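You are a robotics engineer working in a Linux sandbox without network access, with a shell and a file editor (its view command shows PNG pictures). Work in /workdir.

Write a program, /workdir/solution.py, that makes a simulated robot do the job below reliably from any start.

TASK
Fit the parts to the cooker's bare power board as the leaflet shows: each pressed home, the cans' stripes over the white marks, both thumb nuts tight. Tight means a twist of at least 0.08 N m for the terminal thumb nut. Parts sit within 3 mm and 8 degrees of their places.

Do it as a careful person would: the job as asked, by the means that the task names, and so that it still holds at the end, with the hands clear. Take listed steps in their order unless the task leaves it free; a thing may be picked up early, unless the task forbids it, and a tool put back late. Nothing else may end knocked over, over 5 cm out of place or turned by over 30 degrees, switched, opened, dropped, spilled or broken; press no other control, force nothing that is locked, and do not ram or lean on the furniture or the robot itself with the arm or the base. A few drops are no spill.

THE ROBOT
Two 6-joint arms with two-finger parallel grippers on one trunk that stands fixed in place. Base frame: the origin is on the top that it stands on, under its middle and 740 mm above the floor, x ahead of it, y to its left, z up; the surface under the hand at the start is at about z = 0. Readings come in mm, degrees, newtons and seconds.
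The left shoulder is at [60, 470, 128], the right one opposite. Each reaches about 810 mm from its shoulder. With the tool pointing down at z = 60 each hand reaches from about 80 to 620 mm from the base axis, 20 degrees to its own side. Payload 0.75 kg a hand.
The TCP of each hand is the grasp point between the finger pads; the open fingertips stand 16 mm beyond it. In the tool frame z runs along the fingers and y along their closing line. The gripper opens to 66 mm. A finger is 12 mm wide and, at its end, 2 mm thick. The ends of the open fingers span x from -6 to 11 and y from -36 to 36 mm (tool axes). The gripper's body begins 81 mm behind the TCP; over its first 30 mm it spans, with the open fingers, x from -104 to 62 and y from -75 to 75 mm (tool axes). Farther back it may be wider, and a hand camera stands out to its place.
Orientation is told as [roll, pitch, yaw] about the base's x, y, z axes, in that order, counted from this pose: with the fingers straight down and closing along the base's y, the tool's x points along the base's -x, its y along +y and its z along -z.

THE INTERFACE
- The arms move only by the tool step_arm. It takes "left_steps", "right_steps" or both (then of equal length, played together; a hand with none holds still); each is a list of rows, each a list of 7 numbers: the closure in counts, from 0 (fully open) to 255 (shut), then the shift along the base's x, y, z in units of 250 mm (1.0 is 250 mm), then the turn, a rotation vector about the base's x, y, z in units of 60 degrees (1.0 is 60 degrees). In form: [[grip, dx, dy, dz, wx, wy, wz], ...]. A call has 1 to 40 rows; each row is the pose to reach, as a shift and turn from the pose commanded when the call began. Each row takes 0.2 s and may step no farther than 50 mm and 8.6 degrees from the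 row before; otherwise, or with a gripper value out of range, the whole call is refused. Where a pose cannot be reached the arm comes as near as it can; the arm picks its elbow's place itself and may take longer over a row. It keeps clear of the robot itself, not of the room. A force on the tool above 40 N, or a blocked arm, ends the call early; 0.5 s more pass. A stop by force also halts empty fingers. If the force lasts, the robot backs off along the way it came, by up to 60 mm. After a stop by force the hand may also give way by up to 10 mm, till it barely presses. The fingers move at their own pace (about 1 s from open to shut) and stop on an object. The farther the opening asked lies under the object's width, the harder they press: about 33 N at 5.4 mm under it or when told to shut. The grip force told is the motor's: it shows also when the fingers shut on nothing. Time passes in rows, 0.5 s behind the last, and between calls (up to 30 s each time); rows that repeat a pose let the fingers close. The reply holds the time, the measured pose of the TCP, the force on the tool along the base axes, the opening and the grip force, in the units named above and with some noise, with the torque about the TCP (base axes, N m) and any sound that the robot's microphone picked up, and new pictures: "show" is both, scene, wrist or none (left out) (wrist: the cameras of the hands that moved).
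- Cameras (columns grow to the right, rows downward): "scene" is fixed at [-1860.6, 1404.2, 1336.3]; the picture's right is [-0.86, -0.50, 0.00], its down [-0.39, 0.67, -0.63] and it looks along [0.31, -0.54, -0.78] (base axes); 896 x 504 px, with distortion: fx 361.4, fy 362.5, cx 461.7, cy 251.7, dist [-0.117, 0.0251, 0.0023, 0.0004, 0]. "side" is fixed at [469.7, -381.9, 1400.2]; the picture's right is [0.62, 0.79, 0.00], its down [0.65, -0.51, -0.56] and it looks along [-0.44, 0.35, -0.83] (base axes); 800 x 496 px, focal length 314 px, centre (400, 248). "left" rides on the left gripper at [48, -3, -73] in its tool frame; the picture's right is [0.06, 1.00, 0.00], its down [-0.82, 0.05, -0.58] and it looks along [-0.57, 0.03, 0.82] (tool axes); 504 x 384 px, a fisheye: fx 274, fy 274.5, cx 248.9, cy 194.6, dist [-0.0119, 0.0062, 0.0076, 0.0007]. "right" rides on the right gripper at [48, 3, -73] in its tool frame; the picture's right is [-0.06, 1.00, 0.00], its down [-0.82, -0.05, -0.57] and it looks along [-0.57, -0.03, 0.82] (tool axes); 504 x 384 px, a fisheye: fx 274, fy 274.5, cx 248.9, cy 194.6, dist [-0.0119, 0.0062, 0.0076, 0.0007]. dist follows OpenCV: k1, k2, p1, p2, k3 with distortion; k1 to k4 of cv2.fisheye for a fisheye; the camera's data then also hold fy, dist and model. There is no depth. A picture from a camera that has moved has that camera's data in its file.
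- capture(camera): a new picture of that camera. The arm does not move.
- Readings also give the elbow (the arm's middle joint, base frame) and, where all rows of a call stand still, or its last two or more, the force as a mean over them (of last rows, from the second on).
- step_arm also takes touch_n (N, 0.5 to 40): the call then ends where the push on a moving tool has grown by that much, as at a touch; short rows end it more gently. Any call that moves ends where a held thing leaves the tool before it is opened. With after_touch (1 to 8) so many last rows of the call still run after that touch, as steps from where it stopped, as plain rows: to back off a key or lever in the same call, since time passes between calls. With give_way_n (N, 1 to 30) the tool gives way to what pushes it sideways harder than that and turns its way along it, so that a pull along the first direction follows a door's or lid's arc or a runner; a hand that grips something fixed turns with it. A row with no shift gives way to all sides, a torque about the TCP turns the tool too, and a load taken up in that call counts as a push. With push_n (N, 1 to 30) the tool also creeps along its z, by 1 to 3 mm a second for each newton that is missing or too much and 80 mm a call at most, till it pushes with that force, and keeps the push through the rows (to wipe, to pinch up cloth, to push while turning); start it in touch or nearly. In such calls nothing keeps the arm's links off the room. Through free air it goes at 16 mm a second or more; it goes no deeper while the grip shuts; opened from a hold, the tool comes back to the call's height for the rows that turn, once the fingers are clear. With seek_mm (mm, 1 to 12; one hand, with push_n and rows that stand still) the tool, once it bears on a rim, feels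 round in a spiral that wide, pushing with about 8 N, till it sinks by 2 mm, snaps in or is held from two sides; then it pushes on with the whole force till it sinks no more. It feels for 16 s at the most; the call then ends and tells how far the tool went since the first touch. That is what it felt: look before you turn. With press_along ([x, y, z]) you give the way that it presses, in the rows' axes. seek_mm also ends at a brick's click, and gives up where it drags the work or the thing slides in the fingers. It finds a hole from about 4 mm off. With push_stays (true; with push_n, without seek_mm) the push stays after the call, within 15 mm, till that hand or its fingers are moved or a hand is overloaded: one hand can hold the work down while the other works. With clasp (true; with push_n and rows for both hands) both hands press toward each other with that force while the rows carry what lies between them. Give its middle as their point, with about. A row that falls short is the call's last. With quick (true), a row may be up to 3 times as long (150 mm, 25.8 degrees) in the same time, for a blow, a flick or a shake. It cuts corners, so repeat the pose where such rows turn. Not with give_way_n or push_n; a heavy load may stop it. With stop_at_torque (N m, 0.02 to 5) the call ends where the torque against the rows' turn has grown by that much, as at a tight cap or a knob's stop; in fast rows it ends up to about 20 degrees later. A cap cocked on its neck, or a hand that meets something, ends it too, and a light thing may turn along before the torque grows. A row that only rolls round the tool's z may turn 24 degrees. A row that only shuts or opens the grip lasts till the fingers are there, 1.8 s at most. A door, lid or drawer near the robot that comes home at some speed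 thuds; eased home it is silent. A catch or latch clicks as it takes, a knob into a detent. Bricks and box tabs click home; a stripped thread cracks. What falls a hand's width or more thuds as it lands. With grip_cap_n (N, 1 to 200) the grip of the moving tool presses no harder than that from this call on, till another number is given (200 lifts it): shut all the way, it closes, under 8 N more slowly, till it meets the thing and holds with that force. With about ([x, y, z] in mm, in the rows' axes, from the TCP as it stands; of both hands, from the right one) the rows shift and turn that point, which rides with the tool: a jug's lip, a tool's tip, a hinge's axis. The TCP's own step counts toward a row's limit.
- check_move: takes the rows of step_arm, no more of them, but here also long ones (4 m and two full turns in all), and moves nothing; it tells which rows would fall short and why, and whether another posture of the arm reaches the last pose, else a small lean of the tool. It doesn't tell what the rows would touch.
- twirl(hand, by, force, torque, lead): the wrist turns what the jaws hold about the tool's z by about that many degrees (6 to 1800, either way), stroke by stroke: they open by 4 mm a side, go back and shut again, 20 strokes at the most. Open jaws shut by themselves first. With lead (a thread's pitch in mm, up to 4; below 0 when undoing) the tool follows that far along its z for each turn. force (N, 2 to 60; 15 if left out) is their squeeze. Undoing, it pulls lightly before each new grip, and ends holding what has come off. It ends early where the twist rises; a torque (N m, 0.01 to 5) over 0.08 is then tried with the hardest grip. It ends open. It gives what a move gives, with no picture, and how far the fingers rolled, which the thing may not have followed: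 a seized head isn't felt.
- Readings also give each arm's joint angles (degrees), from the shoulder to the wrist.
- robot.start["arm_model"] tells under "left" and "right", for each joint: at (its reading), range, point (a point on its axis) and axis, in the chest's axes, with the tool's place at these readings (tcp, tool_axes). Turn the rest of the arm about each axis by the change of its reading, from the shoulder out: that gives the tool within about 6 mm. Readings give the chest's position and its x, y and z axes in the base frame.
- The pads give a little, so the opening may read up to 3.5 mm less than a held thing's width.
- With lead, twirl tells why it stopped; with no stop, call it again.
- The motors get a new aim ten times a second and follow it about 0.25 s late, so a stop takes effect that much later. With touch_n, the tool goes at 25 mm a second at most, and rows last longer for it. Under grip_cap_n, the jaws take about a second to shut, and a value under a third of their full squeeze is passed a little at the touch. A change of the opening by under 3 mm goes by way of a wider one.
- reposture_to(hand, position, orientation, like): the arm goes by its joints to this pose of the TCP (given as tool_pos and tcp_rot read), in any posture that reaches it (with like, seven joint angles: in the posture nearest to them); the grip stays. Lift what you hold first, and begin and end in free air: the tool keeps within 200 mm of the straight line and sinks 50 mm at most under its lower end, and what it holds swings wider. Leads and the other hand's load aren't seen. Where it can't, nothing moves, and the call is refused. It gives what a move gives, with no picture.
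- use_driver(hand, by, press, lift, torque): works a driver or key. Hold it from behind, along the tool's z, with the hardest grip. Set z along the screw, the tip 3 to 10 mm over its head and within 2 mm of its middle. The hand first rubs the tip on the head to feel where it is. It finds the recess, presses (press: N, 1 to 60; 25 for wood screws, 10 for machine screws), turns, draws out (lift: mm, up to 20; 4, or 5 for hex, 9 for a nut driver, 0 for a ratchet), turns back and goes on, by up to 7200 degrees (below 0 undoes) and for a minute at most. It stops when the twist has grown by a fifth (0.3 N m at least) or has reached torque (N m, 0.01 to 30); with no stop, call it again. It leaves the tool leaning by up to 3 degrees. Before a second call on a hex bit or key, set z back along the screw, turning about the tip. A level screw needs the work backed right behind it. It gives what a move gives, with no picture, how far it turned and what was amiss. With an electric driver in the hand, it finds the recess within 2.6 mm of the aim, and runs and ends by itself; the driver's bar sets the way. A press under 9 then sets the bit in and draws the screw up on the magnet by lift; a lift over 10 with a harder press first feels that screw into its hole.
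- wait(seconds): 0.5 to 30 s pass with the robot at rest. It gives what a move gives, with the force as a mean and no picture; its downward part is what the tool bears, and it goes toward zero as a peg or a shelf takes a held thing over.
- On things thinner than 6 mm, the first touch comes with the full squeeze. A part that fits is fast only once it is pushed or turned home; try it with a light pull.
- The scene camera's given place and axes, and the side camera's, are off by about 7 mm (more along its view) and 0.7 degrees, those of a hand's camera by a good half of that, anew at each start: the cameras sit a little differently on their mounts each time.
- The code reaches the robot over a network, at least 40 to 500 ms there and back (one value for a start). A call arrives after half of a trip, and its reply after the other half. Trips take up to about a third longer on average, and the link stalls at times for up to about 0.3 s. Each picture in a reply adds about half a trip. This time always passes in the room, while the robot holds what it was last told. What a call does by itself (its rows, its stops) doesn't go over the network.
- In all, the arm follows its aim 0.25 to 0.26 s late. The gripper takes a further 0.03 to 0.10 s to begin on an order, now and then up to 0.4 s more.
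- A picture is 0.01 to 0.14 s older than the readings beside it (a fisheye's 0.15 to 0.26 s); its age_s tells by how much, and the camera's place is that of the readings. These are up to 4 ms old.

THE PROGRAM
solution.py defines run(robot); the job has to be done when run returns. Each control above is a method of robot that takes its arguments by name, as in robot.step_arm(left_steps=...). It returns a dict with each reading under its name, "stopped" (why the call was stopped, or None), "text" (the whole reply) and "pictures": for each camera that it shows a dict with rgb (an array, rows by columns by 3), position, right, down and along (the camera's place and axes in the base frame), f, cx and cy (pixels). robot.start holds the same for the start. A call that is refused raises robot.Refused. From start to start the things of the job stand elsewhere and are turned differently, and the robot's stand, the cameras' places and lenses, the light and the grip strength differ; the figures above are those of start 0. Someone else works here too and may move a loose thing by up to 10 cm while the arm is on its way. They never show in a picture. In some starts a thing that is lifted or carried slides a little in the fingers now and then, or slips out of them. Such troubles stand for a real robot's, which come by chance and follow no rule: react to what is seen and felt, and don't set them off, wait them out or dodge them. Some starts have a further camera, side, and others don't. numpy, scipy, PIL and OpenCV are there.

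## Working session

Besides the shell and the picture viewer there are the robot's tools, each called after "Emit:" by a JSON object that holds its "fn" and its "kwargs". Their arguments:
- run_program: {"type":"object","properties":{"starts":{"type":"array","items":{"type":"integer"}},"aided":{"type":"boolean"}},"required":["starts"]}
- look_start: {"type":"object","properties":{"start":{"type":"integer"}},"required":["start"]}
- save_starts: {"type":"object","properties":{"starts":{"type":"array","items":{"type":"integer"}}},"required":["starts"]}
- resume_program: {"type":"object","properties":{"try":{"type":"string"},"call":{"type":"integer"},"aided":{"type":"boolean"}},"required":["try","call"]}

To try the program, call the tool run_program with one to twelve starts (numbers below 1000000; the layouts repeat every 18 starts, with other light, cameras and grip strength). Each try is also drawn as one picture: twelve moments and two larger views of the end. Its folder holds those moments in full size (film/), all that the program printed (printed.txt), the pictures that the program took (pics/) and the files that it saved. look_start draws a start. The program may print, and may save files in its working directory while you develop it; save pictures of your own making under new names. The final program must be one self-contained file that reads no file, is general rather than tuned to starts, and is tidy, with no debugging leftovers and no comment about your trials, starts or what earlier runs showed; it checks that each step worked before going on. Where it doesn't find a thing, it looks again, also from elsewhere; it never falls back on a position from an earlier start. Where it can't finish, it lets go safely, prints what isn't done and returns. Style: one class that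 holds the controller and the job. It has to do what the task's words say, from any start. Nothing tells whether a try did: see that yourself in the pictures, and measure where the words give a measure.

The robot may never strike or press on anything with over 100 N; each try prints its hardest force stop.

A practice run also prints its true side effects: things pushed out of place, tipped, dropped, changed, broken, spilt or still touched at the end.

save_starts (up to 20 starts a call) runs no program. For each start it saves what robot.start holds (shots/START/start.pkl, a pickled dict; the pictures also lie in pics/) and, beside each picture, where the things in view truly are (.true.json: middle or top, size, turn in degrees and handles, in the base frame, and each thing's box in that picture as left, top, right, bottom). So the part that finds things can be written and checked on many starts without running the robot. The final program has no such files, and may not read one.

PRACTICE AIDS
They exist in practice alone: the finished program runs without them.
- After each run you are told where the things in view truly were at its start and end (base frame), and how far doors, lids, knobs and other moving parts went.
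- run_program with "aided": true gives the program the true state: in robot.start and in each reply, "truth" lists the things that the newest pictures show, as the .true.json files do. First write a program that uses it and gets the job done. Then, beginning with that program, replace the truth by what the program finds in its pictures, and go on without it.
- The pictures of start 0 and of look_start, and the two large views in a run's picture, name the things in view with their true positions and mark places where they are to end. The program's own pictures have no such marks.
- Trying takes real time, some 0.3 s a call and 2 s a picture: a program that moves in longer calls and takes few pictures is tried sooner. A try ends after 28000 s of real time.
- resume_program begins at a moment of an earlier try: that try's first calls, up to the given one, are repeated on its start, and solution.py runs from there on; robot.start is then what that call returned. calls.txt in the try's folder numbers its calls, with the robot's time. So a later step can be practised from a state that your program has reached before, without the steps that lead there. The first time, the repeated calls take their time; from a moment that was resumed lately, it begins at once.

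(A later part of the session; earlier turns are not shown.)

```bash
cd /workdir; cat src/50_control.py
```

```text
# ------------------------------------------------------------------- the job

ERROR_SPREAD = np.r_[[2.0] * 6, [4.0] * 3, [0.3] * 3, 0.03, 0.03, 0.15, 0.15]
DROOP = np.array([0, 0.195, 0.1, 0.5, 0.5, 0])
FRICTION = np.array([0.1, 1.0, 0.35, 0.15, 0.12, 0.18])
LIFTS = [np.array([0, -a, -b, 0, 0, 0]) for a, b in ((0, 0), (4, 0), (10, 0), (2, 14), (20, 0), (12, 22), (32, 0))]


def true_joints(arm, q, errors):
    """Where the joints are when they read q: offsets, and sag under the arm's weight."""
    return q + errors[:6] + weight_torques(arm, q) * np.r_[0, errors[12:], 0]


def camera_mount(arm, errors):
    return pose(spin(errors[9:12]) @ arm.mount[:3, :3], arm.mount[:3, 3] + errors[6:9])


class BoardFitter:
    """Controls the two arms and fits the parts with them."""

    def __init__(self, robot):
        self.robot = robot
        self.reply = robot.start
        self.arms = [self.new_arm('left', 1), self.new_arm('right', -1)]
        self.board = self.plank = self.leaflet = None
        self.parts = []
        self.sightings = []

    def new_arm(self, name, side):
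        picture = self.reply['pictures'][name]
        chest = np.round(self.reply['chest position'])
        arm = Record(name=name, side=side, sense=np.array([-side, 1, 1, -side, 1, -side]),
                     shoulder=chest + (60, side * 470, 0), errors=np.zeros(16), aim=None, grip=0, held=None,
                     lens=Record(focal=np.array([picture['f'], picture['fy']]), dist=picture['dist'],
                                 centre=np.array([picture['cx'], picture['cy']])))
        axes = np.array([picture['right'], picture['down'], picture['along']]).T
        arm.mount = pose(spin(spin_vector(self.read_pose(arm)[:3, :3].T @ axes)), (48, -3 * side, -73))
        return arm

    def other(self, arm):
        return self.arms[arm is self.arms[0]]

    # ---- readings

    def read(self, arm, name):
        return np.array(self.reply[f'{arm.name}_{name}'], float)

    def read_joints(self, arm):
        return np.delete(self.read(arm, 'joint angles'), 2)

    def read_pose(self, arm):
        R = Rotation.from_euler('xyz', self.read(arm, 'tcp_rot'), degrees=True).as_matrix()
        return pose(R @ DOWN, self.read(arm, 'tool_pos'))

    def fine_joints(self, arm):
        """The joints' readings, with their rounding undone by the reading of the tool's pose."""
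        q, read = self.read_joints(arm), self.read_pose(arm)
        T = forward(arm, q)
        J = jacobian(arm, q, T[:3, 3])
        miss = np.r_[read[:3, 3] - T[:3, 3], spin_vector(read[:3, :3] @ T[:3, :3].T)]
        weight = np.array([0.15, 0.15, 0.15, 1, 1, 1])
        return q + np.linalg.solve(J.T * weight @ J + np.eye(6), J.T * weight @ miss)

    def joints(self, arm):
        return true_joints(arm, self.fine_joints(arm), arm.errors)

    def tool(self, arm):
        return forward(arm, self.joints(arm))

    # ---- motion

    def call(self, control, **arguments):
        self.reply = getattr(self.robot, control)(**arguments)
        return self.reply

    def to_reading(self, arm, q):
        return 2 * q - true_joints(arm, q, arm.errors)

    def resync(self, arm, aim=None):
        """Commands a posture outright, after which the commanded pose is known again."""
        arm.aim = self.fine_joints(arm) if aim is None else aim
        T = forward(arm, arm.aim)
        angles = Rotation.from_matrix(T[:3, :3] @ DOWN).as_euler('xyz', degrees=True)
        return self.call('reposture_to', hand=arm.name, position=T[:3, 3].tolist(), orientation=angles.tolist(),
                         like=np.insert(arm.aim, 2, 0).tolist())

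    def play(self, arm, aims, pace=45, show='none', **options):
        """Commands postures in turn, at pace mm a row.  Tells whether the arm went all the way."""
        path = [arm.aim]
        for aim in aims:
            trial = forward(arm, np.linspace(path[-1], aim, 9))
            stride = norm(np.diff(trial[:, :3, 3], axis=0)).max() / pace
            swing = norm(spin_vector(trial[1:, :3, :3] @ trial[:-1, :3, :3].swapaxes(1, 2))).max() / 8
            path += list(np.linspace(path[-1], aim, int(8 * max(stride, swing)) + 2)[1:])
        for first in range(1, len(path), 20):
            piece = np.array(path[first:first + 20])
            start, poses = forward(arm, arm.aim), forward(arm, piece)
            rows = np.c_[np.full(len(piece), arm.grip), (poses[:, :3, 3] - start[:3, 3]) / 250,
                         spin_vector(poses[:, :3, :3] @ start[:3, :3].T) / 60]
            self.call('step_arm', **{f'{arm.name}_steps': rows.tolist()},
                      show=show if first + 20 >= len(path) else 'none', **options)
            arm.aim = piece[-1]
            if self.reply['stopped'] or 'out of reach' in self.reply['text']:
                for each in self.arms:
                    self.resync(each, self.rest_aim(each, self.joints(each)))
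                return False
        return True

    def rest_aim(self, arm, q):
        """The command under which the arm rests at the true posture q, with no friction at work."""
        return self.to_reading(arm, q) - DROOP * weight_torques(arm, q)

    def move(self, arm, path, rest=True, **options):
        """Follows true postures, leading each joint by its friction."""
        path = np.vstack([self.joints(arm), path])
        aims = list(self.rest_aim(arm, path[1:]) + FRICTION * np.clip(np.diff(path, axis=0) / 0.15, -1, 1))
        return self.play(arm, aims + [aims[-1], aims[-1], self.rest_aim(arm, path[-1])] * rest, **options)

    def settle(self, arm, q, tolerance=0.6, weights=(1, 1, 0.5)):
        """Works the joints through their friction until the fingertips rest where q has them."""
        J = jacobian(arm, q, apply(forward(arm, q), [(0, 0, 22)])[0]) * np.r_[weights, 0.5, 0.5, 0.5][:, None]
        rest, learnt = self.rest_aim(arm, q), np.zeros((2, 6))
        for attempt in range(8):
            miss = q - self.joints(arm)
            if norm(J @ miss) < tolerance + 0.12 * attempt:
                return True
            effect = norm(J.T) * abs(miss)
            way, active = (miss > 0).astype(int), effect > 0.45 * effect.max()
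            push = rest + active * (np.sign(miss) * FRICTION + learnt[way, range(6)])
            if not self.play(arm, [push, push, push, rest]):
                break
            learnt[way, range(6)] += 0.6 * active * (q - self.joints(arm))
            learnt = np.clip(learnt, -0.5, 0.5)
        return False

    def set_opening(self, arm, opening, **options):
        arm.grip = int(np.clip(round(255 * (1 - opening / 66)), 0, 255))
        self.play(arm, [arm.aim], **options)
        return float(self.read(arm, 'opening'))

    def obstacles(self, arm, ignore=None):
        """What the arm's hand has to keep clear of."""
        base = np.eye(4)
        blocks = [block(base, (-500, -900, -99), (900, 900, 0)), block(base, (-50, -50, 0), (50, 50, 45)),
                  block(base, (-25, -25, 0), (25, 25, 900))]
        blocks += [block(base, (-500, y, 0), (900, y + 300, 900)) for y in (-915, 615)]
        blocks += [block(base, a.shoulder + (-200, -100, -150), a.shoulder + (100, 100, -108)) for a in self.arms]
        blocks += [block(base, a.shoulder + (-70, -70, -150), a.shoulder + (70, 70, 40)) for a in self.arms]
        blocks.append(block(self.tool(self.other(arm)), (-104, -75, -230), (62, 75, 16)))
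        if self.board is None:
            return blocks + [block(base, (0, -420, 0), (520, 420, 90)), block(base, (480, -900, 0), (900, 900, 900))]
        plank = self.board if self.plank is None else self.plank
        leaflet = plank @ shift(y=185) if self.leaflet is None else self.leaflet
        width = 310 if self.leaflet is None else 215
        blocks += plank_blocks(plank) + board_blocks(self.board)
        blocks += [block(leaflet @ pose(turn(X, 55), (0, 0, 12)), (-width, 0, -120), (width, 320, 0)),
                   block(plank, (-900, 380, 0), (900, 600, 900))]
        if self.plank is None:
            blocks.append(block(plank, (-420, -220, 0), (420, 220, 65)))
        return blocks + [block(part.pose, part.kind.low, part.kind.high) for part in self.parts
                         if part is not ignore and part is not arm.held and part.pose is not None]

    def shape(self, arm, opening=None):
        part = arm.held
        load = apply(part.in_hand, box_points(part.kind.low, part.kind.high, 10)) if part else ()
        return hand_shape(self.read(arm, 'opening') if opening is None else opening, load)

    def route(self, arm, q):
        """Postures that lead to q over whatever is in the way; None if there is no such way."""
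        start, shape, blocks = self.joints(arm), self.shape(arm), self.obstacles(arm)
        ends = forward(arm, np.array([start, q]))
        room_at_ends, best = clearance(ends, shape, blocks), (-12, None)
        for lifts in sorted(product(LIFTS, LIFTS), key=lambda lifts: np.abs(lifts).sum()):
            corners = [start, start + lifts[0], q + lifts[1], q]
            path = np.vstack([np.linspace(a, b, 1 + int(abs((b - a) / (2, 2, 2, 4, 4, 8)).max()))
                              for a, b in zip(corners, corners[1:])])
            if within_limits(path, -8).all():
                tools = forward(arm, path)
                gone = norm(tools[:, None, :3, 3] - ends[:, :3, 3])
                wanted, room = np.minimum(20, (room_at_ends - 2 + gone / 5).min(1)), clearance(tools, shape, blocks)
                if (room - wanted).min() > best[0] and (room > np.minimum(wanted, 6)).all():
                    best = (room - wanted).min(), [b for a, b in zip(corners, corners[1:]) if (a != b).any()]
                if best[0] > 0:
                    break
        return best[1]

    def travel(self, arm, q, **options):
        """Goes to a posture through free air.  Tells whether it got there."""
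        path = self.route(arm, q)
        return path is not None and self.move(arm, path, **options)

    def park(self, arm):
        q = backward(arm, pose(turn(Z, -10 * arm.side) @ DOWN, arm.shoulder + (275, -50 * arm.side, 80)))
        if abs(q - self.joints(arm))[:5].max() > 5:
            self.travel(arm, np.r_[q[:5], self.joints(arm)[5] / 2])

    def slide(self, arm, tool, **options):
        """Moves the tool in a straight line."""
        return self.move(arm, self.line(arm, self.joints(arm), tool), **options)

    def line(self, arm, q, tool):
        """Postures along a straight line from the posture q to a tool pose, as far as the arm reaches."""
        start = forward(arm, q)
        way, swing = tool[:3, 3] - start[:3, 3], spin_vector(tool[:3, :3] @ start[:3, :3].T)
        shares = np.linspace(0, 1, 2 + int(norm(way) / 15))[:, None]
        path = backward(arm, pose(spin(swing * shares) @ start[:3, :3], start[:3, 3] + way * shares))
        count = np.cumprod(within_limits(path[1:], -4) & (abs(np.diff(path, axis=0)).max(1) < 30)).sum()
        return path[1:1 + count] if count else q[None]

    # ---- seeing

    def viewpoints(self, arm, R, target, distance, ahead=15, aside=0):
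        """Tool poses, turned as R, from which the camera has a target so many degrees off the fingers' line."""
        ray = (turn(Y, -ahead) @ turn(X, aside))[:, Z]
        return pose(R, target - R @ (ray * distance + arm.mount[:3, 3]))

    def look_from(self, arm, tools, room=12):
        """Takes a picture from the first of some tool poses that the arm can take."""
        q = backward(arm, tools)
        good = within_limits(q) & (q[:, 2] > 25) & (clearance(tools, self.shape(arm), self.obstacles(arm)) > room)
        if good.any() and self.travel(arm, q[good.argmax()], show='wrist'):
            return self.view(arm)
        return None

    def calibrate(self, arm):
        """Looks at the board from many sides, to learn where it and the arm truly are."""
        self.park(self.other(arm))
        for x, y in ((260, 0), (200, 60), (320, -60), (320, 60), (200, -60), (260, 140), (260, -140), (380, 0)):
            spot = np.array([x, y, BOARD_Z]) if self.board is None else apply(self.board, [(-y, x - 260, BOARD_Z)])[0]
            view = self.look_from(arm, self.viewpoints(arm, turn(X, -arm.side * np.arange(10, 50, 10)) @ DOWN, spot, 220))
            if view and self.sight_board(view):
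                break
        else:
            raise RuntimeError('the board was not found')
        for roll, pitch, lean in ((30, -10, 15), (0, 0, -10), (-70, -10, 20), (-125, -20, -5), (-40, -35, -20),
                                  (40, -35, 25), (130, -15, -10), (80, 12, -25), (20, 5, 25), (-50, 5, -25), (-110, 0, 0)):
            spot = apply(self.board, [(-15 * arm.side, -5, BOARD_Z)])[0]
            R = (turn(Z, bearing(spot - arm.shoulder)) @ turn(Y, pitch - np.arange(0, 30, 5))
                 @ turn(X, lean * arm.side) @ turn(Z, roll * arm.side) @ DOWN)
            view = self.look_from(arm, np.vstack([self.viewpoints(arm, R, spot, d) for d in (150, 170, 190, 220)]), 25)
            if view:
                self.sight_board(view)
        if sum(s.arm is arm for s in self.sightings) < 7:
            raise RuntimeError(f'the {arm.name} camera does not make out the board')

    def view(self, arm):
        """The picture that the arm's camera shows now."""
        if arm.name not in self.reply['pictures']:
            self.play(arm, [arm.aim], show='wrist')
        view = Record(arm=arm, rgb=self.reply['pictures'][arm.name]['rgb'], lens=arm.lens, q=self.fine_joints(arm),
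                      mount=camera_mount(arm, arm.errors))
        view.pose = self.tool(arm) @ view.mount
        view.free = free_pixels(view, self.read(arm, 'opening'))
        return view

    def sight_board(self, view):
        """Finds the board's marks in a picture and improves the calibration by them."""
        if self.board is None:
            ahead = on_level(view, view.lens.centre * (1, 0.55), BOARD_Z) * (1, 1, 0)
            guesses = board_guesses(view, pose(turn(Z, -90), ahead), 110, 30)
        elif sum(s.arm is view.arm for s in self.sightings) < 4:
            guesses = board_guesses(view, self.board, 70, 14)
        else:
            guesses = [self.board]
        marks, pixels, board = max((find_landmarks(view, T, (5, 3, 1.5)) for T in guesses), key=lambda m: len(m[0]))
        if len(marks) < (10 if len(guesses) > 1 else 7):
            return False
        if self.board is None:
            self.board = board
        self.sightings.append(Record(arm=view.arm, q=view.q, marks=marks, pixels=pixels))
        self.adjust()
        return True

    def adjust(self):
        """Fits the board's pose and both arms' errors to all sightings of the marks."""
        groups = []
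        for arm in self.arms:
            own = [s for s in self.sightings if s.arm is arm]
            groups.append(own and Record(
                q=np.array([s.q for s in own]), index=np.repeat(range(len(own)), [len(s.marks) for s in own]),
                marks=np.vstack([s.marks for s in own]), pixels=np.vstack([s.pixels for s in own])))

        def misfit(x):
            board, errors = pose(turn(Z, x[3]), x[:3]), x[4:].reshape(2, -1)
            terms = [x[:4] / (1e3, 1e3, 0.5, 1e3), (errors / ERROR_SPREAD).ravel()]
            for arm, group, error in zip(self.arms, groups, errors):
                if group:
                    cameras = forward(arm, true_joints(arm, group.q, error)) @ camera_mount(arm, error)
                    points = apply((inverse(cameras) @ board)[group.index], group.marks[:, None])[:, 0]
                    terms.append((to_pixels(arm.lens, points) - group.pixels).ravel() / 0.5)
            return np.concatenate(terms)

        x = np.r_[self.board[:3, 3], bearing(self.board[:, X]), self.arms[0].errors, self.arms[1].errors]
        x = least_squares(misfit, x, 4)
        self.board = pose(turn(Z, x[3]), x[:3])
        self.arms[0].errors, self.arms[1].errors = x[4:].reshape(2, -1)
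        return np.sqrt(np.mean(misfit(x)[len(x):] ** 2)) * 0.5


    def survey_views(self, arm):
        """Pictures of the arm's half of the bench."""
        self.park(self.other(arm))
        views = []
        for x, y in ((90, 290), (90, 110), (260, 90), (420, 90), (270, 260), (430, 280), (440, 450), (280, 450)):
            spot = np.array([x, y * arm.side, 10])
            R = turn(Z, bearing(spot - arm.shoulder)) @ turn(Y, np.arange(15, -50, -8)) @ DOWN
            views.append(self.look_from(arm, self.viewpoints(arm, R, spot, 240)))
        return [view for view in views if view]

    def close_views(self, arm, target, radius, ignore=None, azimuths=(-60, 180, 60), slant=30):
        """Pictures of a spot from several sides."""
        self.park(self.other(arm))
        heading, blocks = bearing(target - arm.shoulder), self.obstacles(arm)
        pitch, lean, roll = np.array(list(product((40, 25, 10, -5, -20, -35), (-25, 0, 25), (-60, 0, 60)))).T
        R = turn(Z, heading) @ turn(Y, pitch) @ turn(X, lean) @ turn(Z, roll) @ DOWN
        framings = [(16, 0)] + [(10, -28), (10, 28), (28, 0)] * bool(radius < 30)
        tools = np.vstack([self.viewpoints(arm, R, target, distance + 1.3 * radius, *framing)
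                           for framing in framings for distance in (100, 130, 180)])
        q = backward(arm, tools)
        good = within_limits(q, 3) & (q[:, 2] > 25) & (q[:, 4] > 15)
        good[good] = clearance(tools[good], self.shape(arm), blocks) > 12
        q, sight = q[good], apply(tools[good], [arm.mount[:3, 3]])[:, 0] - target
        ray = target + unit(sight)[:, None] * np.arange(radius + 4, 100, 5)[:, None]
        hidden = np.maximum(10 - distances(ray, self.obstacles(arm, ignore)).min(1), 0)
        views = []
        for azimuth in azimuths if good.any() else ():
            wanted = (turn(Z, heading + azimuth) @ turn(Y, slant))[:, Z]
            cost = (60 * norm(unit(sight) - wanted) + norm(sight) / 6 + 2 * hidden
                    + abs(q - self.joints(arm)).max(1) / 12)
            if self.travel(arm, q[cost.argmin()], show='wrist'):
                views.append(self.view(arm))
        return views
```

```bash
cd /workdir/dev; cat build.py dbg.py ld.py pv.py t_fit.py r_fit.py e3.py e2.py
```

```text
import glob,sys
src=''.join(open(f).read() for f in sorted(glob.glob('/workdir/src/[0-9]*.py')))
open('/workdir/dev/full.py','w').write(src)
if len(sys.argv)>1:
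    if sys.argv[1]!='final': src+='\n\n'+''.join(open(f'/workdir/dev/{n}.py').read()+'\n' for n in ['dbg']+sys.argv[1:])
    open('/workdir/solution.py','w').write(src)
import pickle, time, sys, os, traceback
np.set_printoptions(suppress=True, linewidth=220, precision=2)
cv2.setNumThreads(1)


class Dbg(BoardFitter):
    def __init__(self, robot):
        self.f = open('log.txt', 'w'); self.pk = open('log.pkl', 'wb'); self.n = 0; self.nv = 0; self.tag = ''
        self.t0 = time.time()
        super().__init__(robot)
        self.dump('start', robot.start)

    def dump(self, kind, x):
        pickle.dump((kind, self.tag, x), self.pk); self.pk.flush()

    def log(self, *a):
        print(*a, file=self.f); self.f.flush()

    def call(self, control, **k):
        o = super().call(control, **k); self.n += 1
        h = k.get('hand') or ('right' if 'right_steps' in k else 'left' if 'left_steps' in k else self.__dict__.get('lasth', 'left')); self.lasth = h
        extra = [l for l in o['text'].split('\n') if not l.startswith(('left_', 'right_', 'chest', 'clock', 'left joints', 'right joints', 'stops so far', 'truth'))]
        opts = {a: (np.round(b, 2) if not isinstance(b, str) else b) for a, b in k.items() if a not in ('left_steps', 'right_steps', 'hand', 'show', 'like', 'position', 'orientation')}
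        who = '/'.join(f.name for f in traceback.extract_stack()[-5:-1] if f.name not in ('run', 'play', 'call', 'send', 'main'))
        self.log('  #%d %.0fs %s %s' % (self.n, o['clock'], h[0], who), o[h + '_tool_pos'], o[h + '_tcp_rot'], 'F', o[h + '_wrist_force'], 'op', o[h + '_opening'], o[h + '_grip_force'], ' '.join(f'{a}={b}' for a, b in opts.items()), ' | '.join(extra))
        self.dump('call', (control, k, {a: b for a, b in o.items() if a != 'pictures'}))
        return o

    def play(self, arm, aims, *a, **k):
        q0, a0 = self.fine_joints(arm), arm.aim
        ok = super().play(arm, aims, *a, **k)
        self.dump('play', Record(h=arm.name, q0=q0, a0=a0, aims=np.array(aims), q=self.fine_joints(arm), ok=ok, t=self.reply['clock'], F=self.read(arm, 'wrist_force')))
        return ok

    def view(self, arm, *a, **k):
        v = super().view(arm, *a, **k); v.id = self.nv; self.nv += 1
        v.tools = [self.tool(a) for a in self.arms]; v.openings = [float(self.read(a, 'opening')) for a in self.arms]; v.board = self.board
        v.truth = self.reply.get('truth')
        d = dict(v.__dict__); d['arm'] = Record(**{a: b for a, b in arm.__dict__.items() if a in ('name', 'side', 'errors', 'mount', 'shoulder', 'sense', 'lens')})
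        d['free'] = np.packbits(d['free'] > 0)
        self.dump('view', d); self.log('  view', v.id, arm.name, self.tag)
        return v
import os; os.environ['OPENBLAS_NUM_THREADS']='1'
import sys; sys.path.insert(0,'/workdir/dev')
from full import *
import pickle,time,glob
from mont import mont
np.set_printoptions(suppress=True,linewidth=200,precision=2)
def load(run,kinds=None):
    f=open(glob.glob(f'/workdir/runs/{run}/log.pkl')[0],'rb'); out=[]
    while 1:
        try: k,t,x=pickle.load(f)
        except Exception: break
        if kinds and k not in kinds: continue
        if k=='view':
            x=Record(**x); x.tag=t; x.free=np.unpackbits(x.free).reshape(384,504)
        out.append((k,t,x))
    return out
def views(run,tag=None): return [x for k,t,x in load(run,['view']) if tag is None or t.startswith(tag)]
def bgr(v): return np.ascontiguousarray(v.rgb[...,::-1])
ARM={h:Record(name=h,side=s,shoulder=np.array([60,470.*s,128]),sense=np.array([-s,1,1,-s,1,-s])) for h,s in(('left',1),('right',-1))}
def rn(s): return os.path.basename(sorted(glob.glob(f'/workdir/runs/01[023]_start{s}'))[0])
def data(s):
    L=load(rn(s),['view','cal','truth']); cal=[x for k,t,x in L if k=='cal'][0]; T=[x for k,t,x in L if k=='truth'][0]; V=[x for k,t,x in L if k=='view']
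    for v in V:
        v.arm.errors=cal.errors[v.arm.name]; v.mount=camera_mount(v.arm,v.arm.errors); v.pose=forward(v.arm,true_joints(v.arm,v.q,v.arm.errors))@v.mount
    return cal,T,V
def crop(v,c,half,res=.5):
    z=unit(c-v.pose[:3,3]); x=unit(np.cross(v.pose[:3,1],z)); y=np.cross(z,x)
    return sample(bgr(v),project(v,apply(pose(np.c_[x,y,z],c),grid((half,half),res))))
def groups(V):
    G={}
    for v in V:
        if v.tag.startswith('part'): G.setdefault(v.tag,[]).append(v)
    return [(t.split(':')[1],np.array(eval(t.split(':')[2]),float),vs) for t,vs in G.items()]
from ld import *
NAME={'finned heat sink':'heat sink','small transformer':'transformer','round buzzer':'buzzer','ring choke':'choke','terminal thumb nut':'nut','power transistor':'transistor','bridge rectifier':'rectifier','disc varistor':'varistor','clip0':'clip','clip1':'clip','spring clip':'clip','ceramic fuse':'fuse'}
def kn(n): return NAME.get(n,n.replace(' capacitor',''))
def setup(s):
    cal,T,V=data(s); B=cal.board
    P=np.vstack([grid((20,100),10,0).reshape(-1,3)+(x,0,0) for x in(-330,330)]+[grid((280,8),8,0).reshape(-1,3)+(0,y,0) for y in(-165,160)])
    for h in('left','right'):
        pal=palette(np.median(np.vstack([sample(v.rgb,project(v,apply(B,P)))[sample(v.free,project(v,apply(B,P)))>0] for v in V if v.arm.name==h and v.tag=='survey']),0)/MAT_COLOUR)
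        for v in V:
            if v.arm.name==h: v.palette=pal
    c0=np.array([t for t in T if 'transistor' in t['name']][0]['centre']); M=B@inverse(pose(turn(Z,-90),(c0[0]+85,c0[1]+235,0)))
    return B,M,T,V
def scen(B):
    I=np.eye(4); S=[prop(I,(-100,-600,0),(600,600,0),'mat'),prop(B,(-300,190,0),(300,300,150),*ANYTHING),prop(B,(-300,-145,0),(300,135,12),'wood','brown','black'),prop(B,(-300,-145,12),(300,135,12),'wood')]
    for x in(-207.5,207.5): S+=[prop(B,(x-61,-110,12),(x+61,110,21),'foam','brown','black'),prop(B,(x-61,-110,21),(x+61,110,21),'foam')]
    return S+[prop(B,(-118,-83,12),(118,83,18),'slate','black'),prop(B,(-111,-70,18),(111,70,42),*ANYTHING)]
def draw(v,p,kind,T,size=150,half=None):
    c=middle_of(kind,T); half=half or kind.radius+8; res=2*half/size
    z=unit(c-v.pose[:3,3]); x=unit(np.cross(v.pose[:3,1],z)); A=np.c_[x,np.cross(z,x),z]; im=crop(v,c,half,res).copy()
    P=(apply(T,kind.outline.points[strokes_seen(p,kind,T)])-v.pose[:3,3])@A; uv=P[:,:2]/P[:,2:]*norm(c-v.pose[:3,3])/res+size/2
    for u in uv.round().astype(int):
        if 0<=u.min() and u.max()<size: im[u[1],u[0]]=(0,0,255) if kind.name not in('choke','brown can') else (255,255,0)
    return im
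from pv import *
out=[]
for s in eval(sys.argv[1]):
    B,M,T,V=setup(s); S=scen(B)
    for n,c,vs in groups(V):
        k=KINDS.get(kn(n))
        if k is None or (len(sys.argv)>3 and k.name not in sys.argv[3].split(',')): continue
        tr=[t for t in T if t['name']==n and norm(t['centre']-c)<3]
        if tr: c=apply(M,[c])[0]
        t0=time.time(); P=[patch_of(v,c,k.radius+22,S) for v in vs]; t1=time.time()
        R,sc=rough_poses(P,k,c+(2,-2,1),12); t2=time.time()
        F,score=best_pose(P,k,R[:6]); t3=time.time()
        e=apply(F,[(k.low+k.high)/2])[0]-c; tilt=np.degrees(np.arccos(F[2,2]))
        out.append(Record(s=s,name=k.name,F=F,e=e,dt=tilt-(tr[0]['tilt'] if tr else 0),tilt=tilt,L=likeness(P,k,F),tag=vs[0].tag,ims=[draw(v,p,k,F) for v,p in zip(vs,P)],t=np.diff([t0,t1,t2,t3])))
pickle.dump(out,open(sys.argv[2],'wb'))
from pv import *
O=sum([pickle.load(open(f'/tmp/f{i}.pkl','rb')) for i in(0,1)],[]); bad=[]
for n in KINDS:
    o=[x for x in O if x.name==n]
    if not o: continue
    b=[x for x in o if norm(x.e)>3 or abs(x.dt)>5]; g=[x for x in o if not any(x is y for y in b)] or o
    print('%-12s'%n,len(o),'bad',[x.s for x in b],'e',np.mean([x.e for x in g],0),np.std([x.e for x in g],0),'dt %.1f'%np.std([x.dt for x in g]),'L',np.median([x.L for x in g],0).round(),'t',np.mean([x.t for x in o],0))
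    if n not in('clip','fuse'): bad+=b
bad=bad[:24]
if bad: cv2.imwrite('/tmp/b.png',mont(sum([(x.ims+x.ims*2)[:3] for x in bad],[]),12,1,sum([[str(x.s),'e%.0f dt%.0f'%(norm(x.e),x.dt),''] for x in bad],[])))
class E(Dbg):
    def call(self, control, **k):
        o = super().call(control, **k)
        for t in o.get('truth') or []:
            if not any(u['name'] == t['name'] and norm(np.subtract(u['centre'], t['centre'])) < 8 for u in self.T): self.T.append(t)
        return o
    def meeting(self, a, b, rel):
        R = Rotation.random(3000, random_state=1).as_matrix()
        T = np.vstack([pose(R, (x, y, z)) for x in (220, 280) for y in (-70, 0, 70) for z in (150, 190)])
        qa, qb = backward(a, T), backward(b, T @ rel)
        ok = within_limits(qa, 10) & within_limits(qb, 10) & (abs(qa[:, 4]) > 25) & (abs(qb[:, 4]) > 25)
        T, qa, qb = T[ok], qa[ok], qb[ok]
        cost = abs(qa[:, 3]) + abs(qb[:, 3]) + 50 * (T @ rel)[:, 2, 2] + 100 * np.maximum(T[:, 2, 2], 0) + np.maximum(qb[:, 2] - 120, 0) * 2
        i = cost.argmin(); self.log('meet', T[i][:3, 3], qa[i], qb[i]); return qa[i], qb[i]
    def handover(self):
        A, B = self.arms[::-1]; Bd = self.board; self.park(B); self.tag = 'hand'
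        G = pose(DOWN, (0, 0, 17)) @ pose(EYE, -PAD); T = Bd @ shift(235, -85, 21) @ G
        if not within_limits(backward(A, T), 10).all(): G = pose(turn(Z, 180)) @ G
        T = Bd @ shift(235, -85, 21) @ G
        self.travel(A, backward(A, shift(z=40) @ T)); self.set_opening(A, 20)
        self.slide(A, T, pace=15); self.settle(A, backward(A, T)); self.set_opening(A, 0)
        G = inverse(Bd @ shift(235, -85, 21)) @ self.tool(A); self.log('G', G[:3, 3]); G[1, 3] = 0
        self.slide(A, shift(z=15) @ T, pace=5); self.slide(A, shift(z=70) @ T, show='wrist'); self.view(A)
        H = pose(turn(X, 90) @ turn(Z, 90) @ DOWN, (0, 0, 5)) @ pose(EYE, -PAD)
        qa, qb = self.meeting(A, B, inverse(G) @ H)
        self.travel(A, qa); P = self.tool(A) @ inverse(G)
        self.travel(B, backward(B, P @ H @ shift(z=-50)), show='wrist'); self.view(B); self.set_opening(B, 34)
        self.slide(B, P @ H @ shift(z=-15), pace=10, show='wrist'); self.view(B)
        self.slide(B, P @ H, pace=5); self.settle(B, self.line(B, self.joints(B), P @ H)[-1]); self.view(B); self.view(A)
        self.log('H', (inverse(P) @ self.tool(B))[:3, 3], H[:3, 3])
        self.set_opening(B, 0); self.view(B); self.set_opening(A, 9); self.view(B)
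        self.slide(A, self.tool(A) @ shift(z=-40), pace=8, show='wrist'); self.view(A); self.view(B)
    def main(self):
        self.T = []
        for a in self.arms: self.resync(a)
        s = int(os.getcwd().split('start')[-1])
        for a in self.arms:
            self.tag = 'cal'; self.calibrate(a); self.tag = 'survey'; self.survey_views(a)
        self.log(self.adjust(), [a.errors for a in self.arms]); self.plank = self.board
        self.dump('cal', Record(board=self.board, errors={a.name: a.errors for a in self.arms})); self.dump('truth', self.T)
        names = 'transistor rectifier sink capacitor choke varistor buzzer transformer nut'.split()
        todo = []
        for t in self.T:
            if any(n in t['name'] for n in names):
                r = norm(t['size']) / 2; c = np.array(t['centre']); h = t['foot_top_z'][1] - c[2]
                p = Record(pose=pose(EYE, c), kind=Record(low=(-r, -r, -h), high=(r, r, h)), t=t, r=r); self.parts.append(p)
                if s % 3 == 0 or not any(n in t['name'] for n in ('transistor', 'rectifier', 'varistor')): todo.append((t['name'], c, r, p))
        if s % 3 == 0:
            for n, p in (('post0', (85, 10, 56)), ('post1', (85, -44, 56)), ('fclip', (-73, -51, 50)), ('fuse', (-50, -120, 25)), ('clip0', (20, -119, 27)), ('clip1', (70, -119, 27))):
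                todo.append((n, apply(self.board, [p])[0], 15, None))
        for n, c, r, p in sorted(todo, key=lambda t: t[1][1]):
            self.tag = 'part:%s:%d,%d,%d' % (n, *c); self.close_views(self.arms[int(c[1] < 0)], c, r, p)
        if s in (31, 32, 34): self.handover()
def run(robot): E(robot).main()
class E(Dbg):
    def hand(self):
        A, B = self.arms; self.calibrate(B); self.calibrate(A); self.log(self.adjust(), A.errors, B.errors)
        self.tag = 'hand'
        p = np.array([290, -70, 190.]); yaw = bearing(p - A.shoulder); d = turn(Z, yaw)[:, 0]
        q = backward(A, pose(turn(Z, yaw) @ turn(Y, -80) @ DOWN, p), True); self.log(q)
        self.travel(A, q)
        self.travel(B, backward(B, pose(turn(Z, yaw) @ turn(Y, 40) @ DOWN, p + 10 * d + [0, 0, 130])))
        for r in (-90, -45, 0, 45, 90, 160):
            q[5] = r; self.play(A, [q] * 2); self.view(B)
    def contact(self, name, home, tries):
        a = self.arms[int(home[0] > 0)]; self.calibrate(a); self.log(self.adjust(), a.errors); self.tag = 'x'; B = self.plank = self.board; K = KINDS[name]
        G = pose(DOWN, (0, 0, K.size[2] - 8)) @ pose(EYE, -PAD); P = np.array([*K.places[0], 42])
        T = B @ shift(*home, 21) @ G
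        if not within_limits(backward(a, np.array([T, B @ shift(*P) @ G])), 10).all(): G = pose(turn(Z, 180)) @ G
        T = B @ shift(*home, 21) @ G
        self.travel(a, backward(a, shift(z=40) @ T), show='wrist'); self.view(a); self.set_opening(a, 20)
        self.slide(a, T, pace=15); self.settle(a, backward(a, T))
        self.set_opening(a, 0); self.view(a); G = inverse(B @ shift(*home, 21)) @ self.tool(a); self.log('G', G[:3, 3]); G[1, 3] = 0
        self.slide(a, shift(z=15) @ T, pace=5); self.slide(a, shift(z=70) @ T, show='wrist'); self.view(a)
        for d in tries:
            p = P + [*d, 0] if len(d) == 2 else np.array(d, float)
            T = B @ shift(*p) @ G; self.log('TRY', d)
            self.travel(a, backward(a, shift(z=80 - p[2]) @ T)); self.slide(a, shift(z=11) @ T, pace=15); q = backward(a, shift(z=10) @ T); self.settle(a, q, .4)
            for d in (4, 9, 14, 20, 28):
                dq = backward(a, shift(z=10 - d) @ T) - q
                ok = self.play(a, [self.rest_aim(a, q + dq) + FRICTION * np.clip(dq / .15, -1, 1)] * 3, pace=4, show='wrist' if d == 28 else 'none')
                Q = inverse(B @ shift(*(P if p[2] > 30 else p))) @ self.tool(a) @ inverse(G)
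                self.log('DEPTH', d, Q[:3, 3], spin_vector(Q[:3, :3]), self.read(a, 'wrist_force'), self.fine_joints(a) - a.aim)
                if not ok: break
            self.view(a); self.log('TRUTH', [(apply(inverse(B), [t['centre']])[0], t['centre'], t['yaw'], t['tilt']) for t in self.reply['truth'] if name in t['name'] or 'holder' in t['name']])
            self.slide(a, shift(z=15) @ T, pace=5); self.slide(a, shift(z=80 - p[2]) @ T)
            if self.read(a, 'opening') < 1: break
        self.view(a)
    def main(self):
        for a in self.arms: self.resync(a)
        self.tag = 'cal'; s = int(os.getcwd().split('start')[-1])
        if s == 9: self.hand()
        if s == 0: self.contact('transistor', (235, -85), [(205, -60, 21), (0, -3), (0, -2), (0, -1.3), (0, -.7), (0, 0)])
        if s == 12: self.contact('rectifier', (175, 25), [(3, 0), (2, 0), (1.3, 0), (.7, 0), (0, 0)])
def run(robot): E(robot).main()
```

View /tmp/b.png

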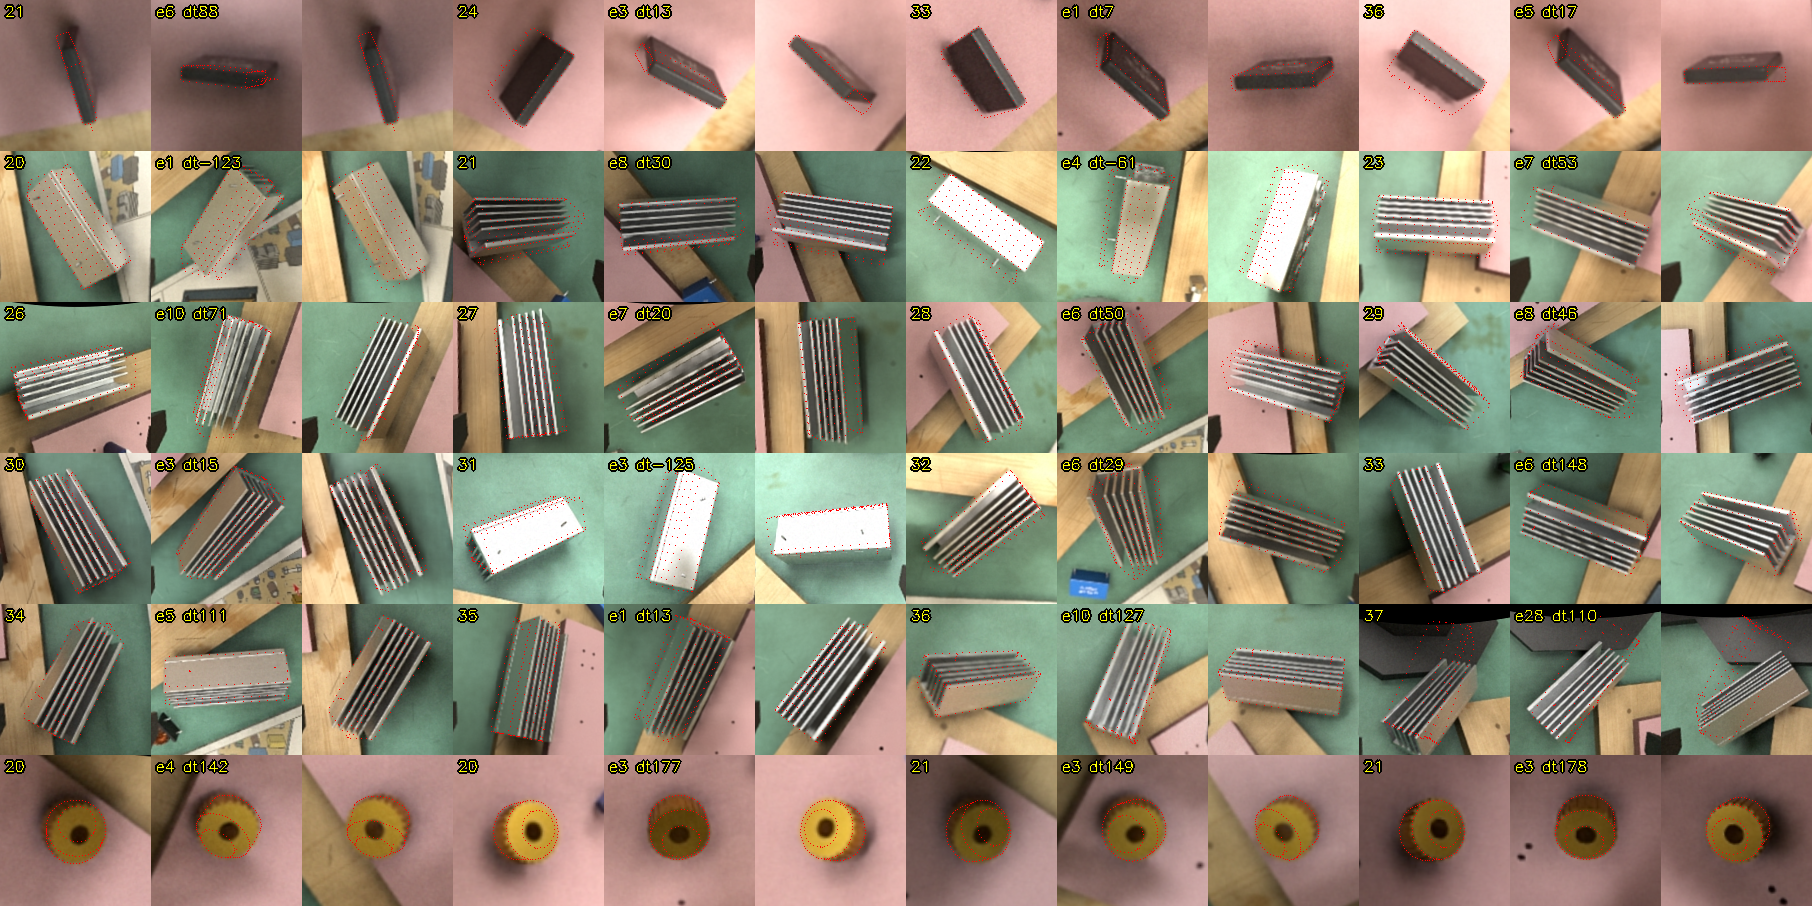

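```bash
cd /workdir/dev; sed -i "s/if n not in('clip','fuse'): bad+=b/if len(sys.argv)<2 or n in sys.argv[1].split(','): bad+=(o if len(sys.argv)>2 else b)/" r_fit.py; python3 r_fit.py "blue can,brown can,yellow box,black box,buzzer,choke"
```

```text
rectifier    6 bad [21, 24, 33, 36] e [-0.23 -0.16 -1.15] [0.28 0.25 0.23] dt 0.3 L [ 3. 52. -0.] t [0.02 0.06 0.18]
transistor   6 bad [] e [-0.02 -0.14  0.04] [0.92 0.33 0.82] dt 0.6 L [-13.  35.  -0.] t [0.01 0.04 0.17]
heat sink    18 bad [20, 21, 22, 23, 26, 27, 28, 29, 30, 31, 32, 33, 34, 35, 36, 37] e [ 0.67  0.14 -2.23] [0.09 1.17 0.04] dt 0.2 L [920. 200.  13.] t [0.03 0.04 0.37]
clip         12 bad [21, 21, 24, 24, 27, 27, 30, 30, 33, 33, 36, 36] e [0.5  0.88 1.73] [0.79 1.11 2.44] dt 63.7 L [51. 16.  0.] t [0.02 0.04 0.24]
nut          35 bad [20, 20, 21, 21, 22, 22, 23, 23, 24, 24, 25, 25, 26, 26, 27, 27, 28, 28, 29, 30, 30, 31, 31, 32, 32, 33, 33, 34, 34, 35, 35, 36, 36, 37, 37] e [0.31 0.04 2.86] [0.96 0.56 0.83] dt 15.4 L [114.  23.   0.] t [0.02 0.03 0.34]
varistor     6 bad [21] e [-0.12  0.27 -1.23] [1.2  0.36 0.55] dt 1.2 L [50. 31. -0.] t [0.01 0.03 0.2 ]
fuse         6 bad [21, 24, 27, 30, 33, 36] e [ 1.14  1.07 -1.19] [0.93 4.39 3.65] dt 29.0 L [ 4. 37.  0.] t [0.02 0.05 0.35]
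transformer  18 bad [] e [0.28 0.28 0.15] [1.21 0.87 0.95] dt 1.1 L [76. 47.  0.] t [0.01 0.03 0.23]
buzzer       18 bad [23, 25, 27, 28, 30, 31, 33] e [-0.13  0.13  0.09] [1.21 0.93 0.87] dt 1.1 L [44. 24. 16.] t [0.01 0.03 0.22]
blue can     36 bad [28] e [ 0.23 -0.15  0.59] [0.93 0.75 0.81] dt 1.0 L [84. 55. 13.] t [0.02 0.03 0.31]
brown can    18 bad [36, 37] e [ 0.1   0.14 -0.04] [1.19 0.93 1.03] dt 1.7 L [180.  55.  15.] t [0.02 0.03 0.42]
yellow box   18 bad [26, 28, 30, 33] e [ 0.14 -0.18 -0.03] [0.63 0.65 0.86] dt 1.4 L [377.  64.  14.] t [0.02 0.03 0.16]
blue box     18 bad [] e [0.1  0.18 0.44] [1.   0.92 0.96] dt 1.1 L [466.  66.  13.] t [0.02 0.03 0.14]
black box    18 bad [24, 25, 28, 30] e [ 0.18 -0.14 -0.39] [0.81 1.02 0.66] dt 0.9 L [324.  56.  14.] t [0.02 0.04 0.18]
choke        18 bad [20, 23, 28, 31, 32, 37] e [ 0.33 -0.36 -0.61] [1.03 0.56 1.15] dt 1.2 L [247.  45.  14.] t [0.02 0.03 0.3 ]
```

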